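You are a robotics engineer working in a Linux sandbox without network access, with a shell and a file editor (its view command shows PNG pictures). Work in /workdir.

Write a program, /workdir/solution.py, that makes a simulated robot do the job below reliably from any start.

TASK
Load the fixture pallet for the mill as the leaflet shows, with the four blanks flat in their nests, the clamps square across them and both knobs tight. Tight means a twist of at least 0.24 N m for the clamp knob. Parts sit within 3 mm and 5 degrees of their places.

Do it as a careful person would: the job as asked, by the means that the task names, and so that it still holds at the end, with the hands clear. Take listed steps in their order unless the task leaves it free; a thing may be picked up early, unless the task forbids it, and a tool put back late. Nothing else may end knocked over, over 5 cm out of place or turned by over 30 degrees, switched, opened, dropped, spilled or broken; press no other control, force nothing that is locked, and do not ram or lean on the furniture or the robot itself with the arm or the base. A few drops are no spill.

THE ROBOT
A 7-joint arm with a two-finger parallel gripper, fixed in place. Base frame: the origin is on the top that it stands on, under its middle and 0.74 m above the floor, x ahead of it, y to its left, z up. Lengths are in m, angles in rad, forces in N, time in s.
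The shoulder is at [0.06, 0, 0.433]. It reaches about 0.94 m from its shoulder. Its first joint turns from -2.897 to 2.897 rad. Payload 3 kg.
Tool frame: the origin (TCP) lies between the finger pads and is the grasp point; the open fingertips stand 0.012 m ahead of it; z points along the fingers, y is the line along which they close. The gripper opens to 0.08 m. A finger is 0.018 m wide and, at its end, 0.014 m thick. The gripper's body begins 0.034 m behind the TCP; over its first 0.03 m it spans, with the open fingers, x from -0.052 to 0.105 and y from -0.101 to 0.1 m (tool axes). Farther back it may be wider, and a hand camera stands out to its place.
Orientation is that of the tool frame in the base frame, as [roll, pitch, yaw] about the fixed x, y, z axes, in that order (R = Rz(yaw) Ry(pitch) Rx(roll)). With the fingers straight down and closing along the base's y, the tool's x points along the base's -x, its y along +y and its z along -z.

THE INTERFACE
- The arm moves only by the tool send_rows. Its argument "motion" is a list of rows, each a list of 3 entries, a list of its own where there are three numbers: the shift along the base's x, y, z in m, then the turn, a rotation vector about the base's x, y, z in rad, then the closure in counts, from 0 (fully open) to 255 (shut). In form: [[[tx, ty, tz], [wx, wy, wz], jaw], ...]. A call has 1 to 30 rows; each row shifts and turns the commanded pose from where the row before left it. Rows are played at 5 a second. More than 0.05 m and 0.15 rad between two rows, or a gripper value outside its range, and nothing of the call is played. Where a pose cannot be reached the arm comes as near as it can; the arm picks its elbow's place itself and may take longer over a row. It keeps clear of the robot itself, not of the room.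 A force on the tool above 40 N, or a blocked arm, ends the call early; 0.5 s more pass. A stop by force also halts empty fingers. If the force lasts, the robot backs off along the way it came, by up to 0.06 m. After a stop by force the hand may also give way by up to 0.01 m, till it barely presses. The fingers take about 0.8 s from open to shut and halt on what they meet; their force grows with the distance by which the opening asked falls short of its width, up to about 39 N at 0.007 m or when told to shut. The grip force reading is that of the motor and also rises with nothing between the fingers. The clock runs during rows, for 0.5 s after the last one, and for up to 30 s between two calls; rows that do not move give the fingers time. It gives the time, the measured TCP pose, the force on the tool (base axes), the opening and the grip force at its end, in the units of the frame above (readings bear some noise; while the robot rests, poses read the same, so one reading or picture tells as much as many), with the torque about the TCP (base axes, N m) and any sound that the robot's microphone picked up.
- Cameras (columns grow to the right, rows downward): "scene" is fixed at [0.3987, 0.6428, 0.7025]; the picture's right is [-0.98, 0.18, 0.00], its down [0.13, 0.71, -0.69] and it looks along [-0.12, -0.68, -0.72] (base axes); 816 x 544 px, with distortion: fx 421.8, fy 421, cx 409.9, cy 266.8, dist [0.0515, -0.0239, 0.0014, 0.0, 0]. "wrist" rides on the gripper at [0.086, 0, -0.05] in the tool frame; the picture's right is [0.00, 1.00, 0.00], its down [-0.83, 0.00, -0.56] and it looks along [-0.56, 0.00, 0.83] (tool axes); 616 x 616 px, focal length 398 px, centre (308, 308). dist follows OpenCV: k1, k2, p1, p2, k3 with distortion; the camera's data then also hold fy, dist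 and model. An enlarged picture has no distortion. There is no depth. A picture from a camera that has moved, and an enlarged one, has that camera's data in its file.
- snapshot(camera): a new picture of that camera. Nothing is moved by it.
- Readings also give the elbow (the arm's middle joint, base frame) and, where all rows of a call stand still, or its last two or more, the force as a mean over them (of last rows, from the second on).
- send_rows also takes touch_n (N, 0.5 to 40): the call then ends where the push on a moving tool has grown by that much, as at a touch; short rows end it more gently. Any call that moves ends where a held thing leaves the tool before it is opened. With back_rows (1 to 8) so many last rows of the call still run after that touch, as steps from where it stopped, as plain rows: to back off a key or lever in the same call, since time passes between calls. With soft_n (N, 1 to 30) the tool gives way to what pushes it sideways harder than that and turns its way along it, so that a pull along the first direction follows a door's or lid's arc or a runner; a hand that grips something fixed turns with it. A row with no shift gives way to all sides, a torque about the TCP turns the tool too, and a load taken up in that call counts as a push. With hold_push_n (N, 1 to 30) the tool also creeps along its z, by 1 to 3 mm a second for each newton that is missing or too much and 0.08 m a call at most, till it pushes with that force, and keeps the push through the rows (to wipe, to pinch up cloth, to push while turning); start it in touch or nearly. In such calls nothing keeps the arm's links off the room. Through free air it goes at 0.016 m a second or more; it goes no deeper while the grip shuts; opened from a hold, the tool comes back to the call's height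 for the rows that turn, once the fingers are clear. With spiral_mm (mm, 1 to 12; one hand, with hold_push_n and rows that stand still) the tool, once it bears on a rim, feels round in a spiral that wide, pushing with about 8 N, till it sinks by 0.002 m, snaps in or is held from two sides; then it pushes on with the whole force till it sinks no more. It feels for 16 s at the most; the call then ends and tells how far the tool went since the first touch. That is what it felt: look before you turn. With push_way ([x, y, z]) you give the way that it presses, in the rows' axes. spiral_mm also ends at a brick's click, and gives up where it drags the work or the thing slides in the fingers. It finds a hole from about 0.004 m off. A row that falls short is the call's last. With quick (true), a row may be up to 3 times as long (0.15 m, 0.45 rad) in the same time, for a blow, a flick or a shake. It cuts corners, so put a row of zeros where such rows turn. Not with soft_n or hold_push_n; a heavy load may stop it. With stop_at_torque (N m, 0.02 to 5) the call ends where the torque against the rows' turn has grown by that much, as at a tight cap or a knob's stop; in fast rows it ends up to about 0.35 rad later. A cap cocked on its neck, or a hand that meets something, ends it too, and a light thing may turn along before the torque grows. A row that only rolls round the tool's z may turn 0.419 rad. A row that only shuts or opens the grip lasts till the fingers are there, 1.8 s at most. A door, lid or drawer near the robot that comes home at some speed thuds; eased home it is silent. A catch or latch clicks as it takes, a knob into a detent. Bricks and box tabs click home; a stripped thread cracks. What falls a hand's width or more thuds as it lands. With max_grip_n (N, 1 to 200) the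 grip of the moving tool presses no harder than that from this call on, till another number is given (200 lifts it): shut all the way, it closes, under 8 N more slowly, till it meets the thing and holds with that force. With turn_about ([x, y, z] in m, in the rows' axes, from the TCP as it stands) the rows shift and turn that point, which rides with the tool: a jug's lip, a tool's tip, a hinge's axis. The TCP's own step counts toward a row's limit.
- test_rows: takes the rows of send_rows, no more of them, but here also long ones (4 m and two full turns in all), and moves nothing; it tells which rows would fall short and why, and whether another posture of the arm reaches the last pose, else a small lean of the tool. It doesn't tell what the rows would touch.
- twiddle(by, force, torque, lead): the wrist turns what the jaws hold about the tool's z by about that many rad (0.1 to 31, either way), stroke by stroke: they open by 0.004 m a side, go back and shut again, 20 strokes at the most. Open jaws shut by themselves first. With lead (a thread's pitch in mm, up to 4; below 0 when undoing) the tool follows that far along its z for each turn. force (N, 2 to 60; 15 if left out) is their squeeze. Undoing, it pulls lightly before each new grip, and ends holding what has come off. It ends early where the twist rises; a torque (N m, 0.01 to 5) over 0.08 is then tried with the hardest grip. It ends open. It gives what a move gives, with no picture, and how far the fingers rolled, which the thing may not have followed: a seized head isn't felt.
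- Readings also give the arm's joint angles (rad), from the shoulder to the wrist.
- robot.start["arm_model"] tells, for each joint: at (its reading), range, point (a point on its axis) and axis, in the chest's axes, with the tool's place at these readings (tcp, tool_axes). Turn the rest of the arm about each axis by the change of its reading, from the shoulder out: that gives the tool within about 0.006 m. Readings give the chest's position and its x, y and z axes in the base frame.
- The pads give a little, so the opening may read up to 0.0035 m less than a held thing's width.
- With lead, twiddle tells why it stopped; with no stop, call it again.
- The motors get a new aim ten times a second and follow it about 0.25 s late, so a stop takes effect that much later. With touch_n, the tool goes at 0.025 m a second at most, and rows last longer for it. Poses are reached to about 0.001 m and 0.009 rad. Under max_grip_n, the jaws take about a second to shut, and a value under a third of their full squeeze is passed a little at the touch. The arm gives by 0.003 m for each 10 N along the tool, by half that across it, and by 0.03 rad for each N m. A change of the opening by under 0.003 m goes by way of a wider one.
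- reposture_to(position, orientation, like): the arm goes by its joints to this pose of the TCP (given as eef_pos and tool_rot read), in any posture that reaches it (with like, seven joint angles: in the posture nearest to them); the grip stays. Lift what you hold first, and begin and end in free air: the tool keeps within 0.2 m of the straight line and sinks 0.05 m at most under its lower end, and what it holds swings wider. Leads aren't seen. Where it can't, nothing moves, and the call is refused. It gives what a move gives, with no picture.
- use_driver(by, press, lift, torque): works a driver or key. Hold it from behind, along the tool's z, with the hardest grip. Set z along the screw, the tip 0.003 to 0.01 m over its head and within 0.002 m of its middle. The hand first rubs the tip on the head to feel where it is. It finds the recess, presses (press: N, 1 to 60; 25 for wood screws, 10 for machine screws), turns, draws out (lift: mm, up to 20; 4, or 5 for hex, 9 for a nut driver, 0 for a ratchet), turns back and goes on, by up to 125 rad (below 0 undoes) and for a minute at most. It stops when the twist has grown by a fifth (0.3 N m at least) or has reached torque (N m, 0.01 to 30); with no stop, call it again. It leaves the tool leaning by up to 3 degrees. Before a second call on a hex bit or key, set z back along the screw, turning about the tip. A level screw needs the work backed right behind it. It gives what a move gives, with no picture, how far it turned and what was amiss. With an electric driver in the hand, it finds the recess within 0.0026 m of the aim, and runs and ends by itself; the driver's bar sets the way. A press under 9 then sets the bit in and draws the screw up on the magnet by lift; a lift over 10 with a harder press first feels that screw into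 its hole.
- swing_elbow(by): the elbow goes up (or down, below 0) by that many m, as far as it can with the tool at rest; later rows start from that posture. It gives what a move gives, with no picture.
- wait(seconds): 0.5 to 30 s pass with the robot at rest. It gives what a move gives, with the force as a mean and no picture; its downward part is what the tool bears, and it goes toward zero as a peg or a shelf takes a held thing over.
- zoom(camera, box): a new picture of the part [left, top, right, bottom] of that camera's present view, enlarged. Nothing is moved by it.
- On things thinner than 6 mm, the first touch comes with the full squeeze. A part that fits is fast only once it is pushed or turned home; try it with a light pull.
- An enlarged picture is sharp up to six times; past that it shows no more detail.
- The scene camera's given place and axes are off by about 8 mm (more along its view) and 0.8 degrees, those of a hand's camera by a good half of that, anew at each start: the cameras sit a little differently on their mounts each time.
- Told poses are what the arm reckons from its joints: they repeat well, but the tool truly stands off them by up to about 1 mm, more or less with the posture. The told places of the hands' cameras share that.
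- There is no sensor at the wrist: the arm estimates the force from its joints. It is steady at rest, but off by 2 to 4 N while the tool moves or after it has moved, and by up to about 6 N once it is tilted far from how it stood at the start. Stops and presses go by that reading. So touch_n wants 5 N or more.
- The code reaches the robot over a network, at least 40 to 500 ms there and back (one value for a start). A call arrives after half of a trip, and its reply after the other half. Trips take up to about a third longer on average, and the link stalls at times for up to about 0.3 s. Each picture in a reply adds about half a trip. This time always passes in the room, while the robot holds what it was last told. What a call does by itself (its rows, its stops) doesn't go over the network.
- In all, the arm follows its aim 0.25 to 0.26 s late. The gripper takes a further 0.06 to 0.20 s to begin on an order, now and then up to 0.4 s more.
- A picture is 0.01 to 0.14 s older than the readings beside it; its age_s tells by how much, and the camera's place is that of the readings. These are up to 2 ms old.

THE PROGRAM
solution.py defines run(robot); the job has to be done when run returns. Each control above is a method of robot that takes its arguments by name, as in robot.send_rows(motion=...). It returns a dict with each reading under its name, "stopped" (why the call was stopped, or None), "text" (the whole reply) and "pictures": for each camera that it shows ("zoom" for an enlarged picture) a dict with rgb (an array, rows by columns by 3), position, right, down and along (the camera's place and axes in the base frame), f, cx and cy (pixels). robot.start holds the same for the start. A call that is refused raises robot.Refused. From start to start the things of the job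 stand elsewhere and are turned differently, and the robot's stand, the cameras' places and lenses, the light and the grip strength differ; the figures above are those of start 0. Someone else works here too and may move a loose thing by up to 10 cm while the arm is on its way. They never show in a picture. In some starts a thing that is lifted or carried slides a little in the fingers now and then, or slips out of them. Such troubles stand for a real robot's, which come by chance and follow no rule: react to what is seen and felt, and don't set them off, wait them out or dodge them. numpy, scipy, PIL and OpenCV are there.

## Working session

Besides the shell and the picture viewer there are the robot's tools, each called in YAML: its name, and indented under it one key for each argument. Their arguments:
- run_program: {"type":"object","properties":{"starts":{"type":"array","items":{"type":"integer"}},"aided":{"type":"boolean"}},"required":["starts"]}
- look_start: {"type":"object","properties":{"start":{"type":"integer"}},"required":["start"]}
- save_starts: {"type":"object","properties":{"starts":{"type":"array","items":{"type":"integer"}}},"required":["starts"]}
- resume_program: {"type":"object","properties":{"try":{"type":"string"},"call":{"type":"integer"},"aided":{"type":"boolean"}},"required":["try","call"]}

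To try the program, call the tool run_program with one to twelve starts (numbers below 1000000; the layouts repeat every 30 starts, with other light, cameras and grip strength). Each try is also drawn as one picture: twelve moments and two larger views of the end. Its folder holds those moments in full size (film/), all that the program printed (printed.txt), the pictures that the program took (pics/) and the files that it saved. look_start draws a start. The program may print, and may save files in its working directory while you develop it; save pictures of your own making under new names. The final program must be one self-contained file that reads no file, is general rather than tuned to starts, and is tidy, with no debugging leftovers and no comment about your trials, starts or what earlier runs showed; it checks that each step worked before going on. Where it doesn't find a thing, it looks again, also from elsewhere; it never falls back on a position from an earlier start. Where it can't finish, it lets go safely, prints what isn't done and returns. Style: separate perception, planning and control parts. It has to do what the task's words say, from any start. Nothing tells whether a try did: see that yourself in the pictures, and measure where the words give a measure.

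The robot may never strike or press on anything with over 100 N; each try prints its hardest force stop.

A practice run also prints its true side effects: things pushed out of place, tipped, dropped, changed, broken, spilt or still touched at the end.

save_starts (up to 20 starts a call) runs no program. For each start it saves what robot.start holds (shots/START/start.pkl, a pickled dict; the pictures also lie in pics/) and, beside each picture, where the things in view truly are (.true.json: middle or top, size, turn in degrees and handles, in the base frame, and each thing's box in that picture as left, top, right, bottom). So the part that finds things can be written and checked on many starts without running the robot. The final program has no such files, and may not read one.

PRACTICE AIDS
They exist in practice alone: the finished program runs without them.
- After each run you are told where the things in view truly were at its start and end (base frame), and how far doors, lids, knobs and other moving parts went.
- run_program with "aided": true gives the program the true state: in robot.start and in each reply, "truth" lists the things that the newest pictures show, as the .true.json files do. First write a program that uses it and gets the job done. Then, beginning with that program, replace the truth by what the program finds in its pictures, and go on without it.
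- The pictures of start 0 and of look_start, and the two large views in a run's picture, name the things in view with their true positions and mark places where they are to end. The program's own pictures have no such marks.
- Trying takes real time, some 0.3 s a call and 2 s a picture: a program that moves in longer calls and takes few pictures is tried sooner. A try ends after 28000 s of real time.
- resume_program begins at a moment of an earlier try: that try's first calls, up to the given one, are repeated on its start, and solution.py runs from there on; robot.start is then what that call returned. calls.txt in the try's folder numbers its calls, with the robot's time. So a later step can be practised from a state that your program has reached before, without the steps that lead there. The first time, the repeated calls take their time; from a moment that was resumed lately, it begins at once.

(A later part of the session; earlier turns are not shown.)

View /workdir/m0.png

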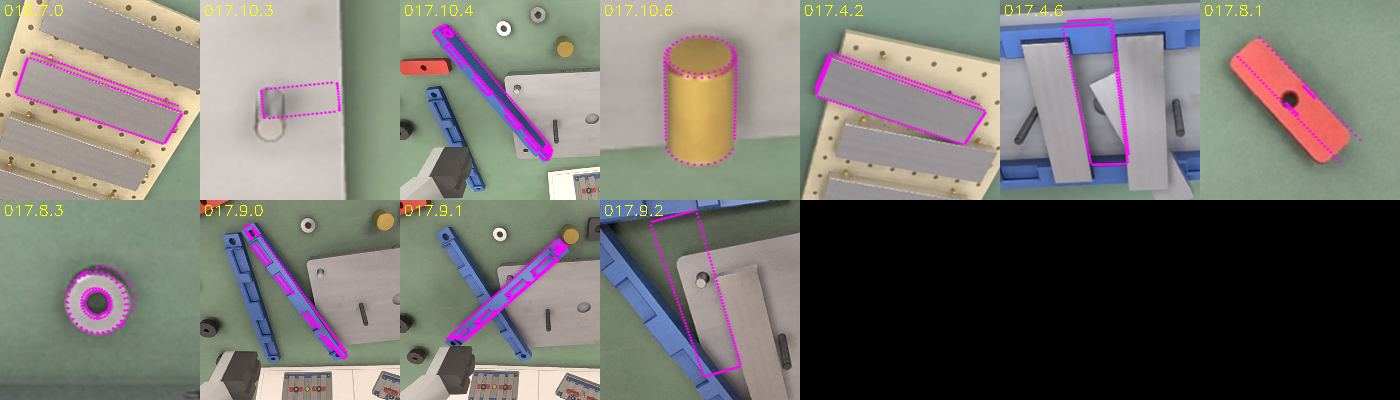

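```bash
cd /workdir/dev; wc -l *.py; cat build.sh; cat p1_geometry.py
```

```text
    40 base0.py
     6 calls.py
    21 collect.py
    93 dbg.py
    43 dd.py
    29 drop.py
     5 ed.py
    54 fit0.py
    26 ft.py
    15 hull.py
    26 leaf.py
     9 mont.py
    22 ov.py
   263 p1_geometry.py
   451 p2_perception.py
   365 p3_planning.py
   315 p4_control.py
   224 p5_job.py
    16 rect.py
    18 resid.py
    31 sep.py
    31 stock.py
    11 t1.py
    26 t2.py
    16 t3.py
    11 tu.py
    29 u.py
  2196 total
#!/bin/bash
cd /workdir/dev; cat p1_geometry.py p2_perception.py p3_planning.py p4_control.py p5_job.py "$@" > ../solution.py; python3 -c "
import sys; sys.dont_write_bytecode=True; sys.path.insert(0,'/workdir'); import solution"
"""Loads the fixture pallet as its leaflet shows.

Dowel pins, nest bars, setting post, blanks, clamps, collars and knobs go on in that order.
The file has five parts: geometry, perception, planning, control and the job itself.
Poses are 4 x 4 matrices in the base frame; a part's origin is the middle of its underside.
"""
from collections import Counter
from dataclasses import dataclass, field, replace
from functools import cached_property
from itertools import islice, product

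import cv2
import numpy as np
from scipy.optimize import least_squares
from scipy.spatial.transform import Rotation

# ======================================================================================
# Geometry: poses, and the shapes of the hand and the parts
# ======================================================================================

MM = 0.001
DEG = np.pi / 180
UP = np.array([0.0, 0.0, 1.0])


def pose_of(position=(0, 0, 0), turn=(0, 0, 0)):
    """The pose with that position and rotation vector."""
    pose = np.eye(4)
    pose[:3, :3] = Rotation.from_rotvec(turn).as_matrix()
    pose[:3, 3] = position
    return pose


def level_pose(x, y, z, yaw=0.0):
    return pose_of((x, y, z), (0, 0, yaw))


def shifted(pose, shift):
    """The pose moved along the base axes."""
    return pose_of(shift) @ pose


def apply(pose, points):
    return np.asarray(points) @ pose[:3, :3].T + pose[:3, 3]


def inverse(pose):
    return np.linalg.inv(pose)


def turn_between(start, end):
    """The rotation vector, in the base axes, that takes one orientation to the other."""
    return Rotation.from_matrix(end[:3, :3] @ start[:3, :3].T).as_rotvec()


def yaw_of(pose):
    return np.arctan2(pose[1, 0], pose[0, 0])


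def lean_of(pose):
    """The angle between a part's own z and the vertical."""
    return np.arccos(np.clip(pose[2, 2], -1, 1))


def wrap(angle, period=2 * np.pi):
    return (angle + period / 2) % period - period / 2


def apart(first, second):
    """The level distance between two poses."""
    return np.linalg.norm(first[:2, 3] - second[:2, 3])


def alike(pose, period):
    """The poses in which a part that is the same after each such turn (0 if round) looks as in this one."""
    return [pose @ level_pose(0, 0, 0, turn) for turn in np.arange(0, 2 * np.pi - 1e-6, period or 15 * DEG)]


def block(x, y, z):
    """A box, as pose and half sizes, from three ranges in mm."""
    low, high = np.sort(np.array([x, y, z], float), axis=1).T * MM
    return pose_of((low + high) / 2), (high - low) / 2


def placed(pose, boxes):
    return [(pose @ centre, half) for centre, half in boxes]


def box_distance(box, points):
    """How far the points are outside the box (below zero inside)."""
    centre, half = box
    excess = np.abs((points - centre[:3, 3]) @ centre[:3, :3]) - half
    return np.linalg.norm(np.maximum(excess, 0), axis=1) + np.minimum(excess.max(axis=1), 0)


def box_hides(box, eye, points):
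    """Which of the points lie behind the box, seen from the eye."""
    centre, half = box
    start = (eye - centre[:3, 3]) @ centre[:3, :3]
    rays = (points - eye) @ centre[:3, :3] + 1e-12
    first, second = (-half - start) / rays, (half - start) / rays
    enters, leaves = np.minimum(first, second).max(axis=1), np.maximum(first, second).min(axis=1)
    return (enters < leaves) & (leaves > 0) & ((1 - enters) * np.linalg.norm(rays, axis=1) > 1.5 * MM)


# An edge is an array of samples: point, tangent, and the normals of the two faces that meet there.

def line(start, end, side=UP, other=UP, step=3.0):
    start, end = np.array(start, float), np.array(end, float)
    length = np.linalg.norm(end - start)
    count = max(3, int(length / step))
    points = start + np.outer((np.arange(count) + 0.5) / count, end - start)
    rest = np.tile(np.r_[(end - start) / length, side, other], (count, 1))
    return np.c_[points * MM, rest]


def circle(radius, z, x=0.0, y=0.0, faces=(0, 1), count=32):
    """`faces` is the normal, as (outward, upward), of the face that must be seen for it to show."""
    angle = (np.arange(count) + 0.5) * 2 * np.pi / count
    outward = np.c_[np.cos(angle), np.sin(angle), np.zeros(count)]
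    normals = faces[0] * outward + faces[1] * UP
    return np.c_[(np.array([x, y, z]) + radius * outward) * MM, np.cross(UP, outward), normals, normals]


def outline(length, width, z, corner=0.0, step=3.0):
    """The edges of a block's top, or of its underside if z is 0."""
    x, y, face = length / 2, width / 2, UP if z else -UP
    return [edge for sign in (-1, 1) for edge in (
        line((corner - x, sign * y, z), (x - corner, sign * y, z), (0, sign, 0), face, step),
        line((sign * x, corner - y, z), (sign * x, y - corner, z), (sign, 0, 0), face, min(step, 1.5)))]


def uprights(length, width, height):
    """The edges at a block's four corners."""
    return [line((x * length / 2, y * width / 2, 1), (x * length / 2, y * width / 2, height - 1), (0, y, 0), (0, y, 0), 2)
            for x, y in product((-1, 1), repeat=2)]


def bore(radius, z, x=0.0, y=0.0, chamfer=1.0):
    """The two rims of a chamfered hole in a block's top, or in its underside if z is 0."""
    face = 1 if z else -1
    return [circle(radius + chamfer, z, x, y, (0, face)), circle(radius, z - face * chamfer, x, y, (-1, face))]


def round_body(radius, height, chamfer):
    foot = circle(radius, chamfer, faces=(1, 0))
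    foot[:, 9:] = -UP
    return [circle(radius - chamfer, height), circle(radius, height - chamfer, faces=(1, 1)),
            circle(radius - chamfer, 0, faces=(0, -1)), foot]


@dataclass(eq=False)
class Kind:
    """A kind of thing: its size in mm, and what the camera and the hand can meet of it."""
    name: str
    size: tuple
    colour: str
    edges: list
    posts: list = field(default_factory=list)    # upright cylinders: x, y, radius, from z, to z
    boxes: list = None
    period: float = np.pi                        # the turn after which it is alike; 0 if round
    toppled: list = field(default_factory=list)  # the kinds that it becomes when it has fallen over

    def __post_init__(self):
        length, width, height = self.size
        self.edges = np.vstack(self.edges)
        self.length, self.width, self.height = np.array(self.size) * MM
        self.upright, self.frame, self.rolls = self, np.eye(4), False
        if self.boxes is None and self.period:
            self.boxes = [block((-length / 2, length / 2), (-width / 2, width / 2), (0, height))]
        elif self.boxes is None:
            centre, half = block((-width / 2, width / 2), (-width * 0.21, width * 0.21), (0, height))
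            self.boxes = [(centre @ level_pose(0, 0, 0, k * np.pi / 4), half) for k in range(4)]

    def topple(self, about_x, about_y, period):
        """The kind as it lies after so many quarter turns. `frame` is the upright part's pose in it."""
        turn = pose_of(turn=np.array([about_x, about_y, 0]) * np.pi / 2)
        size = np.abs(turn[:3, :3] @ self.size)
        frame = pose_of(size[2] / 2 * MM * UP) @ turn @ pose_of(-self.height / 2 * UP)
        kind = Kind(self.name, size, self.colour, [self.edges], self.posts, placed(frame, self.boxes), period)
        kind.upright, kind.frame, kind.rolls = self, frame, about_y == 1
        self.toppled.append(kind)
        return kind

    @property
    def waist(self):
        """The height of the outline that is seen from above."""
        return self.height / 2 if self.rolls else self.height


HOLE_X, HOLE_Y = 130.0, 72.5        # the pallet's corner holes, mm
STUD_X, STUD_TOP = 69.0, 76.0
NEST_X = (-98.0, -40.0, 40.0, 98.0)
RIB_WIDTH = 41.2 * MM               # of a nest bar, between its two inner nests
CORNERS = [(x * HOLE_X, y * HOLE_Y) for y in (1, -1) for x in (1, -1)]
RACK_X = (-60.0, -20.0, 20.0, 60.0)
LEAFLET_WIDTH, LEAFLET_LEAN = 0.42, 30 * DEG
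RACK_FLOOR, TRAY_FLOOR = 5 * MM, 12 * MM


def nest_bar_edges():
    """The nests open toward -y."""
    front, back = (0, -1, 0), (0, 1, 0)
    edges = [line((-119, 12.5, 18), (119, 12.5, 18), back)] + outline(282, 25, 0, 3, step=5) + uprights(282, 25, 12)
    for sign in (-1, 1):
        edges += bore(5.2, 12, sign * HOLE_X, chamfer=0.8) + bore(5.2, 0, sign * HOLE_X, chamfer=0.8)
        edges.append(line((sign * 141, -10, 12), (sign * 141, 10, 12), (sign, 0, 0), step=1.5))
        edges += [line((sign * 123, y, 12), (sign * 138, y, 12), (0, np.sign(y), 0)) for y in (-12.5, 12.5)]
    for x in NEST_X:
        edges.append(line((x - 20, 4.9, 18), (x + 20, 4.9, 18), front))
        edges.append(line((x - 18, -12.5, 12), (x + 18, -12.5, 12), front))
        for side in (-1, 1):
            inward = (-side, 0, 0)
            edges.append(line((x + side * 21.1, -10, 18), (x + side * 21.1, 4, 18), step=1.5))
            edges.append(line((x + side * 19.4, -11, 12), (x + side * 19.4, 2, 12), inward, inward, 1.5))
    return edges


PALLET = Kind('pallet', (300, 190, 20), 'grey',
              outline(300, 190, 20, 10, step=4) + outline(300, 190, 0, 10, step=12)
              + bore(12.3, 20) + [rim for x, y in CORNERS for rim in bore(5.2, 20, x, y)],
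              posts=[(x, 0, 3.9, 22, STUD_TOP - 2) for x in (-STUD_X, STUD_X)],
              boxes=[block((-150, 150), (-95, 95), (0, 20))]
              + [block((x - 4, x + 4), (-4, 4), (20, STUD_TOP)) for x in (-STUD_X, STUD_X)])
RACK = Kind('pin rack', (152, 32, 14), 'dark',
            outline(152, 32, 14, 5) + outline(152, 32, 0, 5))
PIN = Kind('dowel pin', (10, 10, 28), 'grey', round_body(5, 28, 1), [(0, 0, 5, 2, 26)], period=0)
NEST_BAR = Kind('nest bar', (282, 25, 18), 'blue', nest_bar_edges(), period=2 * np.pi,
                boxes=[block((-141, 141), (-12.5, 12.5), (0, 12)), block((-120, 120), (3, 12.5), (12, 18))]
                + [block(x, (-12.5, 3), (12, 18)) for x in ((-20.5, 20.5), (59.5, 78.5), (-59.5, -78.5))])
POST = Kind('setting post', (24, 24, 38), 'yellow', round_body(12, 38, 1), [(0, 0, 12, 2, 36)], period=0)
BLANK = Kind('blank', (150, 38, 12), 'grey', outline(150, 38, 12, 1) + outline(150, 38, 0, 1))
CLAMP = Kind('bridge clamp', (80, 24, 14), 'red',
             outline(80, 24, 14, 4, step=2) + outline(80, 24, 0, 4) + bore(4.3, 14) + bore(4.3, 0))
COLLAR = Kind('thrust collar', (22, 22, 10), 'grey', round_body(11, 10, 0.7) + bore(4.3, 10) + bore(4.3, 0),
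              [(0, 0, 11, 1, 9)], period=0)
KNOB = Kind('clamp knob', (35, 35, 22), 'dark',
            [circle(17.4, 22, count=64), circle(17.7, 8, faces=(1, 0))] + bore(4.3, 22, chamfer=0.7),
            [(0, 0, 17.7, 9, 21)], period=0)

LYING_PIN, LYING_POST, COLLAR_ON_EDGE = (kind.topple(0, 1, np.pi) for kind in (PIN, POST, COLLAR))
KNOB_ON_EDGE, KNOB_ON_HEAD = KNOB.topple(0, 1, 2 * np.pi), KNOB.topple(0, 2, 0)
CLAMP_ON_EDGE = CLAMP.topple(1, 0, np.pi)
BAR_ON_FRONT, BAR_ON_BACK = (NEST_BAR.topple(turn, 0, 2 * np.pi) for turn in (1, -1))

# The hand, in the tool frame. The camera's mount is refined from pictures of the pallet.
FINGERTIP = 12 * MM
NOMINAL_MOUNT = pose_of((0.086, 0, -0.05), (0, -np.arctan2(0.562, 0.827), 0)) @ level_pose(0, 0, 0, np.pi / 2)
HAND_BODY = [block((-21, 21), (-101, 101), (-105, -34)), block((-52, -21), (-17, 17), (-90, -45)),
             block((70, 105), (-17, 17), (-90, -58)), block((-48, 48), (-48, 48), (-220, -105))]
PLATFORM = block((-250, 150), (-132, 218), (68, 100))
COLUMN = block((-60, 190), (-130, 130), (100, 560))         # the arm's own first links
SHOULDER = np.array([0.06, 0.0, 0.433])


def finger_boxes(opening):
    gap = opening / MM / 2
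    return [box for side in (-1, 1) for box in (
        block((-9, 9), (side * gap, side * (gap + 14)), (-8, 12)),
        block((-10, 10), (side * (gap + 5), side * (gap + 20)), (-16, -8)),
        block((-11, 11), (side * (gap + 5), side * (gap + 26)), (-36, -16)))]
```

```bash
cd /workdir/dev; cat p2_perception.py
```

```text
# ======================================================================================
# Perception: colours give a first guess, the edges of a part's shape give its pose
# ======================================================================================

class Camera:
    """What is known of the wrist camera: its mount on the hand and how it renders the mat."""

    def __init__(self):
        self.mount = NOMINAL_MOUNT
        self.mat = None

    def learn_mat(self, views):
        hues = np.vstack([view.hues[::4, ::4].reshape(-1, 3) for view in views])
        green = (hues[:, 0] > 0.07) & (np.abs(hues[:, 1]) < 0.35)
        self.mat = np.median(hues[green, :2], axis=0) if green.any() else np.array([0.15, 0.0])


class View:
    """One picture of the wrist camera, with the hand's pose at that time."""

    def __init__(self, camera, picture, tool, opening):
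        self.camera, self.tool = camera, tool
        self.focal, self.centre = picture['f'], np.array([picture['cx'], picture['cy']]) - 0.5
        self.rgb = picture['rgb']
        self.extent = np.array(self.rgb.shape[1::-1])
        self.fingers = [(centre, half + 0.7 * MM) for centre, half in placed(tool, finger_boxes(opening))]
        self.tones = np.log(self.rgb.astype(np.float32) + 16)
        red, green, blue = cv2.split(cv2.GaussianBlur(self.tones, (0, 0), 0.8))
        self.hues = cv2.merge([green - (red + blue) / 2, red - blue, (red + green + blue) / 3])
        self._slopes, self._colours = {}, None

    @property
    def eye(self):
        return self.tool @ self.camera.mount

    def project(self, points, eye=None):
        local = apply(inverse(self.eye if eye is None else eye), points)
        return self.centre + self.focal * local[:, :2] / np.maximum(local[:, 2:], 1e-3)

    def shows(self, points, hiders=(), border=4):
        pixels = self.project(points)
        shown = ((pixels > border) & (pixels < self.extent - 1 - border)).all(axis=1)
        for box in [*self.fingers, *hiders]:
            shown[shown] = ~box_hides(box, self.eye[:3, 3], points[shown])
        return shown

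    def frames(self, kind, pose):
        """Whether all of a part at that pose is in the picture; of the pallet, most will do."""
        return self.shows(apply(pose @ kind.frame, kind.edges[:, :3])).mean() > (0.7 if kind is PALLET else 0.95)

    def pixel_size(self, point):
        return np.linalg.norm(point - self.eye[:3, 3]) / self.focal

    def slopes(self, blur):
        """The squared gradient at each pixel, as a vector at twice the gradient's angle."""
        if blur not in self._slopes:
            smooth = cv2.GaussianBlur(self.tones, (0, 0), blur)
            dx, dy = (cv2.Sobel(smooth, cv2.CV_32F, *order, scale=blur / 8) for order in ((1, 0), (0, 1)))
            self._slopes[blur] = cv2.merge([(dx * dx - dy * dy).mean(axis=2), (2 * dx * dy).mean(axis=2)])
        return self._slopes[blur]

    @cached_property
    def steepness(self):
        return np.sqrt(np.linalg.norm(self.slopes(1.0), axis=2))

    @cached_property
    def grain(self):
        """The contrast that noise and texture alone give."""
        return np.median(self.steepness)

    def contrast(self, pixels, normals, blur):
        """How strongly the picture changes across (rather than along) edges through those pixels."""
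        slopes = cv2.remap(self.slopes(blur), pixels.astype(np.float32), None, cv2.INTER_LINEAR)
        nx, ny = normals[:, :1], normals[:, 1:]
        return np.sqrt(np.maximum(slopes[..., 0] * (nx * nx - ny * ny) + slopes[..., 1] * 2 * nx * ny, 0))

    def colour_map(self, colour):
        """From 0 to 1 for each pixel: how well it has that colour, judged against the green mat."""
        def ramp(value, low, high):
            return np.clip((value - low) / (high - low), 0, 1).astype(np.float32)

        if self._colours is None:
            green, warm, light = cv2.split(self.hues)
            green, warm = green - self.camera.mat[0], warm - self.camera.mat[1]
            mat = ramp(green, -0.12, -0.07) * ramp(np.abs(warm), 0.3, 0.18)
            light = light - np.median(light[mat > 0.9] if (mat > 0.9).mean() > 0.02 else light)
            grey = ramp(green, -0.07, -0.12) * ramp(np.abs(warm - 0.03), 0.24, 0.14)
            self._colours = {'mat': mat, 'grey': grey,
                             'dark': grey * ramp(light, 0.05, -0.15),
                             'white': grey * ramp(light, 0.1, 0.25),
                             'blue': ramp(warm, -0.25, -0.45),
                             'red': ramp(warm, 0.35, 0.55) * ramp(green, -0.28, -0.4),
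                             'yellow': ramp(warm, 0.1, 0.22) * ramp(green, -0.3, -0.2)}
        return self._colours[colour]


def first_guesses(view, kind, floor, around, radius, most=8):
    """Level poses within the radius where the picture has the kind's colour in the kind's outline."""
    cell = np.clip(kind.width / 12, 1 * MM, 5 * MM)
    rim = np.clip(kind.width / 5, 4 * MM, 12 * MM)
    half = int((radius + kind.length / 2 + 2 * rim) / cell)
    x, y = np.meshgrid(*[np.arange(-half, half + 1) * cell] * 2)
    ground = np.c_[x.ravel() + around[0], y.ravel() + around[1], np.full(x.size, floor + kind.height)]
    pixels = view.project(ground).reshape(*x.shape, 2).astype(np.float32)
    shown = view.shows(ground, border=0).reshape(x.shape).astype(np.float32)
    match = cv2.remap(view.colour_map(kind.colour), pixels, None, cv2.INTER_LINEAR) * shown
    reach = int(np.hypot(kind.length, kind.width) / 2 / cell + rim / cell) + 2
    u, v = np.meshgrid(*[np.arange(-reach, reach + 1) * cell] * 2)
    step = np.clip(kind.width / kind.length / 4, 1 * DEG, 3 * DEG)
    best, best_yaw = np.zeros(x.shape), np.zeros(x.shape)
    for yaw in np.arange(0, np.pi, step) if kind.period else [0.0]:
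        along, across = u * np.cos(yaw) + v * np.sin(yaw), v * np.cos(yaw) - u * np.sin(yaw)
        outside = np.maximum(np.abs(along) - kind.length / 2, np.abs(across) - kind.width / 2)
        if not kind.period:
            outside = np.hypot(u, v) - kind.width / 2
        inner, outer = outside < 0, (outside > 0) & (outside < rim)
        kernel = (inner / inner.sum() - outer / outer.sum()).astype(np.float32)
        score = cv2.filter2D(match, -1, kernel, borderType=cv2.BORDER_CONSTANT)
        best_yaw[score > best] = yaw
        best = np.maximum(best, score)
    best[np.hypot(x, y) > radius] = 0
    guesses = []
    while len(guesses) < most and best.max() > 0.25:
        at = np.unravel_index(best.argmax(), best.shape)
        guess = level_pose(x[at] + around[0], y[at] + around[1], floor, best_yaw[at])
        guesses.append(guess)
        local = apply(inverse(guess), ground).reshape(*x.shape, 3)
        best[(np.abs(local[..., 0]) < 0.7 * kind.length) & (np.abs(local[..., 1]) < 0.8 * kind.width)] = 0
    return guesses


def visible_edges(view, kind, pose, hiders):
    """The samples of the kind's edges that show: points in its own frame, and normals in the picture."""
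    pose = pose @ kind.frame
    eye = apply(inverse(pose), view.eye[:3, 3])
    edges = [kind.edges]
    for x, y, radius, low, high in kind.posts:
        toward = eye[:2] / MM - (x, y)
        spread = np.arccos(min(1.0, radius / np.linalg.norm(toward)))
        for angle in np.arctan2(toward[1], toward[0]) + np.array([-spread, spread]):
            foot = (x + radius * np.cos(angle), y + radius * np.sin(angle))
            edges.append(line((*foot, low), (*foot, high), (*toward, 0), (*toward, 0), step=1.5))
    edges = np.vstack(edges)
    sight = eye - edges[:, :3]
    sight /= np.linalg.norm(sight, axis=1, keepdims=True)
    facing = np.maximum((sight * edges[:, 6:9]).sum(axis=1), (sight * edges[:, 9:]).sum(axis=1)) > 0.1
    edges = edges[facing & (np.abs((sight * edges[:, 3:6]).sum(axis=1)) < 0.97)]
    edges = edges[view.shows(apply(pose, edges[:, :3]), hiders)]
    points = edges[:, :3]
    along = view.project(apply(pose, points + 0.1 * MM * edges[:, 3:6])) - view.project(apply(pose, points))
    along /= np.linalg.norm(along, axis=1, keepdims=True) + 1e-12
    return apply(kind.frame, points), along[:, ::-1] * (-1, 1)


def pixel_shifts(view, pose, points):
    """How the points move in the picture for each of the six small moves of the part in its own frame."""
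    pixels = view.project(apply(pose, points))
    moved = [view.project(apply(pose @ pose_of(move[:3], move[3:]), points)) for move in np.eye(6) * 1e-5]
    return pixels, (np.stack(moved, axis=2) - pixels[..., None]) / 1e-5


def telling(normals, shifts):
    """Each edge sample's share in what fixes the part along its x, and along its y."""
    ways = shifts[:, :, :2] / np.linalg.norm(shifts[:, :, :2], axis=1, keepdims=True).clip(1e-9)
    shares = np.einsum('ij,ijk->ik', normals, ways) ** 2
    return shares / (shares.sum(axis=0) + 1)


SEEN = 0.38             # the least support at which a part counts as seen where it is expected,
FOUND = 0.48            # and anywhere else


def edge_weight(contrast):
    """From 0 to 1: how much an edge of that contrast counts."""
    return contrast / (contrast + 0.03)


def search(view, kind, pose, span, hiders, blur):
    """The pose within the span (six half widths) at which the kind's edges lie best on the picture's."""
    points, normals = visible_edges(view, kind, pose, hiders)
    if len(points) < 12:
        return pose
    pixels, shifts = pixel_shifts(view, pose, points)
    pace = np.sqrt((shifts ** 2).sum(axis=1).mean(axis=0))
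    counts = np.where(span > 0, np.ceil(span * pace / blur), 0).astype(int)
    while np.prod(2 * counts + 1) > 8000:
        counts[counts.argmax()] -= 1
    moves = np.array(list(product(*[np.linspace(-s, s, 2 * n + 1) if n else [0] for s, n in zip(span, counts)])))
    tried = pixels[:, None] + np.einsum('ijk,mk->imj', shifts, moves)
    score = edge_weight(view.contrast(tried, normals, blur)).mean(axis=0)
    score -= 0.01 * ((moves / np.maximum(span, 1e-9)) ** 2).sum(axis=1)
    move = moves[score.argmax()]
    return pose @ pose_of(move[:3], move[3:])


def match_edges(view, kind, pose, hiders, window):
    """For each visible edge sample the nearest edge in the picture: points, normals, pixels, weights."""
    points, normals = visible_edges(view, kind, pose, hiders)
    if len(points) == 0:
        return points, normals, normals, np.zeros(0)
    pixels = view.project(apply(pose, points))
    offsets = np.arange(-window - 0.5, window + 0.6, 0.5)
    profile = view.contrast(pixels[:, None] + offsets[:, None] * normals[:, None], normals, 1.0)
    before, here, after = profile[:, :-2], profile[:, 1:-1], profile[:, 2:]
    ridge = np.where((here >= before) & (here > after), edge_weight(here), 0)
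    at = np.arange(len(points)), (ridge * np.exp(-(offsets[1:-1] / window) ** 2)).argmax(axis=1)
    bend = np.minimum(before[at] - 2 * here[at] + after[at], -1e-9)
    offset = offsets[1:-1][at[1]] + 0.25 * np.clip((before[at] - after[at]) / bend, -1, 1)
    weights = np.where(here[at] > min(0.006, 3 * view.grain), ridge[at], 0)
    return points, normals, pixels + offset[:, None] * normals, weights


@dataclass
class Fit:
    pose: np.ndarray
    support: float      # from 0 to 1: how well the picture bears out the edges, lengthwise and across
    samples: int


def fit_pose(view, kind, guess, span, slack=None, hiders=()):
    """Fits a kind's pose to a picture.

    `span` is searched by steps; `slack` is how far the polishing may then stray from the guess.
    Both give six figures for the part's own x, y, z (mm) and the turns about them (degrees).
    """
    units = np.array([MM] * 3 + [DEG] * 3)
    slack = np.array(span if slack is None else slack) * units
    span = np.array(span) * units
    pixel = view.pixel_size(guess[:3, 3])
    pose = guess
    if span[:3].max() > 8 * pixel:
        pose = search(view, kind, pose, span, hiders, 2.0)
        span = np.minimum(span, np.r_[[4 * pixel] * 3, [8 * pixel / kind.length] * 3])
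    pose = search(view, kind, pose, span, hiders, 1.0)
    stiffness = np.diag(1 / np.maximum(slack, 1e-7) ** 2)
    for window in (2.5, 2.0, 1.5, 1.5):
        points, normals, found, weights = match_edges(view, kind, pose, hiders, window)
        if len(points) < 12:
            return Fit(guess, 0.0, len(points))
        pixels, shifts = pixel_shifts(view, pose, points)
        rows, misses = np.einsum('ij,ijk->ik', normals, shifts), ((found - pixels) * normals).sum(axis=1)
        strayed = inverse(guess) @ pose
        strayed = np.r_[strayed[:3, 3], turn_between(np.eye(4), strayed)]
        move = np.zeros(6)
        for _ in range(4):
            trust = weights / (1 + ((misses - rows @ move) / 0.6) ** 2)
            move = np.linalg.solve(rows.T @ (rows * trust[:, None]) + stiffness,
                                   rows.T @ (trust * misses) - stiffness @ strayed)
        pose = pose @ pose_of(move[:3], move[3:])
    agree = (weights > edge_weight(3 * view.grain)) & (np.abs(misses - rows @ move) < 1.4)
    return Fit(pose, (agree @ telling(normals, shifts)).min(), len(points))


def share_at(view, colour, points, hiders=()):
    """How well the points that show have the colour, on average."""
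    points = points[view.shows(points, hiders)]
    if len(points) < 10:
        return 0.0
    columns, rows = np.rint(view.project(points)).astype(int).T
    return view.colour_map(colour)[rows, columns].mean()


def top_share(view, kind, pose, hiders=()):
    """How much of the top of a part at that pose has the part's colour."""
    grid = np.array(list(product(np.linspace(-0.42, 0.42, 15), np.linspace(-0.42, 0.42, 9))))
    if not kind.period:
        grid = grid[(np.hypot(*grid.T) < 0.4) & (np.hypot(*grid.T) > 0.2)]
    return share_at(view, kind.colour, apply(pose, np.c_[grid * (kind.length, kind.width),
                                                         np.full(len(grid), kind.waist)]), hiders)


def ground_share(view, kind, pose, colour):
    """How much of the ground just round a part at that pose has the colour."""
    length, width = kind.size[0] + 14, kind.size[1] + 14
    ring = np.vstack(outline(length, width, 0)) if kind.period else circle(width / 2, 0)
    return share_at(view, colour, apply(pose, ring[:, :3]), placed(pose, kind.boxes))


def fit_level(view, kind, guess, reach, hiders=()):
    """Fits a part that stands level at a known height, up to `reach` mm from the guess."""
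    turn = min(8.0, 2 * reach * MM / kind.length / DEG) if kind.period else 0
    flips = (0, np.pi) if kind.period > np.pi else (0,)
    fits = [fit_pose(view, kind, guess @ level_pose(0, 0, 0, flip), (reach, reach, 0, 0, 0, turn), hiders=hiders)
            for flip in flips]
    return max(fits, key=lambda fit: fit.support)


def find_parts(view, kind, floor, around, radius, ground='mat'):
    """The fits of all parts of a kind that stand on that ground within the radius, judged by colour too."""
    fits = [fit_level(view, kind, guess, 10) for guess in first_guesses(view, kind, floor, around, radius)]
    fits = [replace(fit, support=fit.support * top_share(view, kind, fit.pose) * ground_share(view, kind, fit.pose, ground))
            for fit in fits if view.frames(kind, fit.pose)]
    return [fit for fit in fits if fit.support > FOUND]


def outline_guesses(view, kind, around, radius, most=8):
    """Level poses near that point's height at which all four sides of the kind's outline show, on any ground."""
    cell = np.clip(kind.width / 14, 0.8 * MM, 2 * MM)
    half = int((radius + kind.length / 2) / cell)
    u, v = np.meshgrid(*[np.arange(-half, half + 1) * cell] * 2)
    grid = np.stack([u, v, np.full(u.shape, kind.waist)], axis=2).reshape(-1, 3)
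    sides = np.array([kind.length, kind.width]) / cell
    straight = np.maximum(sides * (0.8 if kind.period else 0.5), 3).astype(int)
    step = np.clip(kind.width / kind.length / 5, 1 * DEG, 12 * DEG)
    peaks = []
    for yaw in np.arange(0, np.pi, step) if kind.period else (0, np.pi / 6, np.pi / 3):
        frame = level_pose(*around, yaw)
        pixels = view.project(apply(frame, grid)).reshape(*u.shape, 2).astype(np.float32)
        score = (0.3 + cv2.blur(cv2.remap(view.colour_map(kind.colour), pixels, None, cv2.INTER_LINEAR), straight)) ** 2
        for axis, along in enumerate((pixels[half + 1, half] - pixels[half, half], pixels[half, half + 1] - pixels[half, half])):
            normal = along[None, ::-1] * (-1, 1) / np.linalg.norm(along)
            edges = edge_weight(view.contrast(pixels, normal.astype(np.float32), 1.0))
            edges = cv2.blur(edges, (1, straight[1]) if axis == 0 else (straight[0], 1))
            score = score * np.max([np.roll(edges, -gap, 1 - axis) * np.roll(edges, gap + odd, 1 - axis) for odd in (0, 1)
                                    for gap in range(int(0.42 * sides[axis]), int(0.57 * sides[axis]) + 1)], axis=0)
        score[np.hypot(u, v) > radius] = 0
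        rows, columns = np.nonzero((score == cv2.dilate(score, np.ones((9, 9)))) & (score > 0))
        best = np.argsort(-score[rows, columns])[:3 * most]
        peaks += [(score[at], frame @ level_pose(u[at], v[at], 0)) for at in zip(rows[best], columns[best])]
    guesses = []
    for _, pose in sorted(peaks, key=lambda peak: -peak[0]):
        if len(guesses) < most and not any(
                (np.abs(apply(inverse(guess), pose[:3, 3])[:2]) < (0.3 * kind.length, 0.5 * kind.width)).all()
                for guess in guesses):
            guesses.append(pose)
    return guesses


def edge_scores(views, kind, poses, blur):
    """For poses that differ little from the first: how well the kind's edges lie on those in the pictures."""
    score = np.ones(len(poses))
    for view in views:
        points, normals = visible_edges(view, kind, poses[0], ())
        if len(points) > 12:
            points, normals = (samples[::1 + len(points) // 130] for samples in (points, normals))
            moved = np.einsum('mij,nj->nmi', poses[:, :3, :3], points) + poses[:, :3, 3]
            pixels = view.project(moved.reshape(-1, 3)).reshape(len(points), -1, 2)
            weights = edge_weight(view.contrast(pixels, normals, blur))
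            score *= (weights.T @ telling(normals, pixel_shifts(view, poses[0], points)[1])).prod(axis=1)
        else:
            score *= 0.02
    return score ** (0.5 / len(views))


def fit_freely(views, kind, guess, depth, lean):
    """Fits all six freedoms to several pictures, by trying many poses ever closer round the best so far.

    The guess may be off by `depth` along the first picture's line of sight, and lean by up to `lean`.
    """
    random = np.random.default_rng(0)
    centre = pose_of(kind.waist * UP)
    sight = apply(guess, kind.waist * UP) - views[0].eye[:3, 3]
    sight /= np.linalg.norm(sight)
    pitch = min(lean, 0.03 / kind.length)
    spread = np.array([1.2 * MM] * 3 + [0 if kind.rolls else lean / 2, pitch / 2,
                                        2 * MM / kind.length if kind.period else 0])
    best = guess[None] @ centre
    for scale, blur, count in ((1, 2.0, 2500), (0.6, 2.0, 700), (0.4, 2.0, 500), (0.3, 1.0, 500),
                               (0.2, 1.0, 400), (0.12, 1.0, 300), (0.07, 1.0, 300)):
        moves = random.normal(size=(count, 6)) * spread * np.r_[[scale ** 0.7] * 3, scale, scale, scale ** 0.7]
        steps = np.tile(np.eye(4), (count, 1, 1))
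        steps[:, :3, :3], steps[:, :3, 3] = Rotation.from_rotvec(moves[:, 3:]).as_matrix(), moves[:, :3]
        poses = best[random.integers(len(best), size=count)] @ steps
        poses[:, :3, 3] += np.outer(random.uniform(-1, 1, count), sight) * depth * scale ** 4
        poses = np.concatenate([best, poses])
        score = edge_scores(views, kind, poses @ inverse(centre), blur) - 0.1 * (1 - poses[:, 2, 2])
        best = poses[np.argsort(-score)[:count // 60]]
    return best[0] @ inverse(centre)


def support_in(views, kind, pose, hiders):
    """How well the pictures together bear out a part at that pose, by its edges and its colour."""
    tight = (0.6, 0.6, 0, 0, 0, 0)
    fits = [(fit_pose(view, kind, pose, tight, hiders=hiders), view) for view in views]
    marks = [fit.support * (1 if kind.upright is PIN else min(1, 0.2 + top_share(view, kind, pose, hiders)))
             for fit, view in fits if fit.samples > 30]
    return (min(marks) + np.mean(marks)) / 2 if len(marks) > 1 else 0.0


def find_pins(view, rack):
    """The poses of the pins in the rack: their tops are bright where an empty hole or the rack is dark."""
    pins = [rack @ pose_of((x * MM, 0, RACK_FLOOR)) for x in RACK_X]
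    top = circle(2, PIN.size[2])[:, :3]
    return [pin for pin in pins if share_at(view, 'dark', apply(pin, top)) < 0.5]


def bare_mat(view, level):
    """Points of the bench that the picture shows, and how far the bare mat extends round each."""
    cell = 5 * MM
    x, y = np.meshgrid(*[np.arange(-0.4, 0.4, cell)] * 2)
    points = np.c_[x.ravel() + view.eye[0, 3], y.ravel() + view.eye[1, 3], np.full(x.size, level)]
    pixels = view.project(points).reshape(*x.shape, 2).astype(np.float32)
    plain = cv2.erode(view.colour_map('mat') * (view.steepness < 8 * view.grain), np.ones((5, 5)))
    bare = view.shows(points).reshape(x.shape) & (cv2.remap(plain, pixels, None, cv2.INTER_LINEAR) > 0.5)
    return points, cv2.distanceTransform(bare.astype(np.uint8), cv2.DIST_L2, 5).ravel() * cell


def calibrate(camera, views, pallet):
    """Finds the camera's true mount and the pallet's pose together. Returns the pose and the misfit in pixels."""
    prior = np.array([6 * MM] * 3 + [0.6 * DEG] * 3 + [0.1, 0.1, 3 * MM, 0.05 * DEG, 0.05 * DEG, 1.0])
    start = pallet
    change = np.zeros(12)

    def misses(trial):
        mount, pose = NOMINAL_MOUNT @ pose_of(trial[:3], trial[3:6]), start @ pose_of(trial[6:9], trial[9:])
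        return np.concatenate([((view.project(apply(pose, points), view.tool @ mount) - found) * normals).sum(axis=1)
                               * np.sqrt(weights) for view, (points, normals, found, weights) in zip(views, matches)])

    for span in ((12, 12, 0, 0, 0, 1.5), (2, 2, 0, 0, 0, 0.3)):
        matches = [match_edges(view, PALLET, fit_pose(view, PALLET, pallet, span, (12, 12, 10, 1, 1, 2)).pose, (), 1.5)
                   for view in views]
        change = least_squares(lambda trial: np.r_[misses(trial), trial / prior], change, x_scale=prior,
                               loss='soft_l1', f_scale=0.5).x
        camera.mount = NOMINAL_MOUNT @ pose_of(change[:3], change[3:6])
        pallet = start @ pose_of(change[6:9], change[9:])
    return level_pose(*pallet[:3, 3], yaw_of(pallet)), np.sqrt(np.mean(misses(change) ** 2))


def find_leaflet(views, pallet):
    """Boxes for the standing leaflet and the wall behind it. Its foot is a straight white edge near the pallet."""
    bearings, ranges = np.arange(0, 360, 1.0) * DEG, np.arange(0.1, 0.38, 2 * MM)
    ground = np.stack([np.outer(np.cos(bearings), ranges), np.outer(np.sin(bearings), ranges),
                       np.zeros((len(bearings), len(ranges)))], axis=2) + pallet[:3, 3]
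    foot = []
    for view in views:
        pixels = view.project(ground.reshape(-1, 3)).reshape(len(bearings), -1, 2).astype(np.float32)
        shown = view.shows(ground.reshape(-1, 3)).reshape(len(bearings), -1)
        mat, white = (shown & (cv2.remap(view.colour_map(colour), pixels, None, cv2.INTER_LINEAR) > 0.5)
                      for colour in ('mat', 'white'))
        step = mat[:, :-14] & mat[:, 4:-10] & white[:, 9:-5] & white[:, 11:-3] & white[:, 14:]
        foot += [ground[row, step[row].argmax() + 8, :2] for row in np.flatnonzero(step.any(axis=1))]
    foot = np.array(foot).reshape(-1, 2)
    best, yaw = foot[:0], 0.0
    for angle in np.arange(0, 360, 1.0) * DEG:
        depth = (foot - pallet[:2, 3]) @ (-np.sin(angle), np.cos(angle))
        for level in np.arange(0.1, 0.32, 3 * MM):
            near = np.abs(depth - level) < 4 * MM
            if near.sum() > len(best):
                best, yaw = foot[near], angle
    if len(best) < 25:
        return []
    frame = level_pose(*best.mean(axis=0), 0, yaw)
    along = np.sort((best - frame[:2, 3]) @ frame[:2, 0])
    along = max(np.split(along, np.flatnonzero(np.diff(along) > 0.03) + 1), key=len)
    unseen = max(0.0, LEAFLET_WIDTH - np.ptp(along)) + 3 * MM
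    sheet = block(((along.min() - unseen) / MM, (along.max() + unseen) / MM), (-7, 150), (0, 305))
    side = np.sign(apply(inverse(pallet), frame[:3, 3])[1])
    wall = block((-900, 900), (side * 430, side * 600), (0, 900))
    return placed(frame @ pose_of(turn=(-LEAFLET_LEAN, 0, 0)), [sheet]) + placed(pallet, [wall])
```

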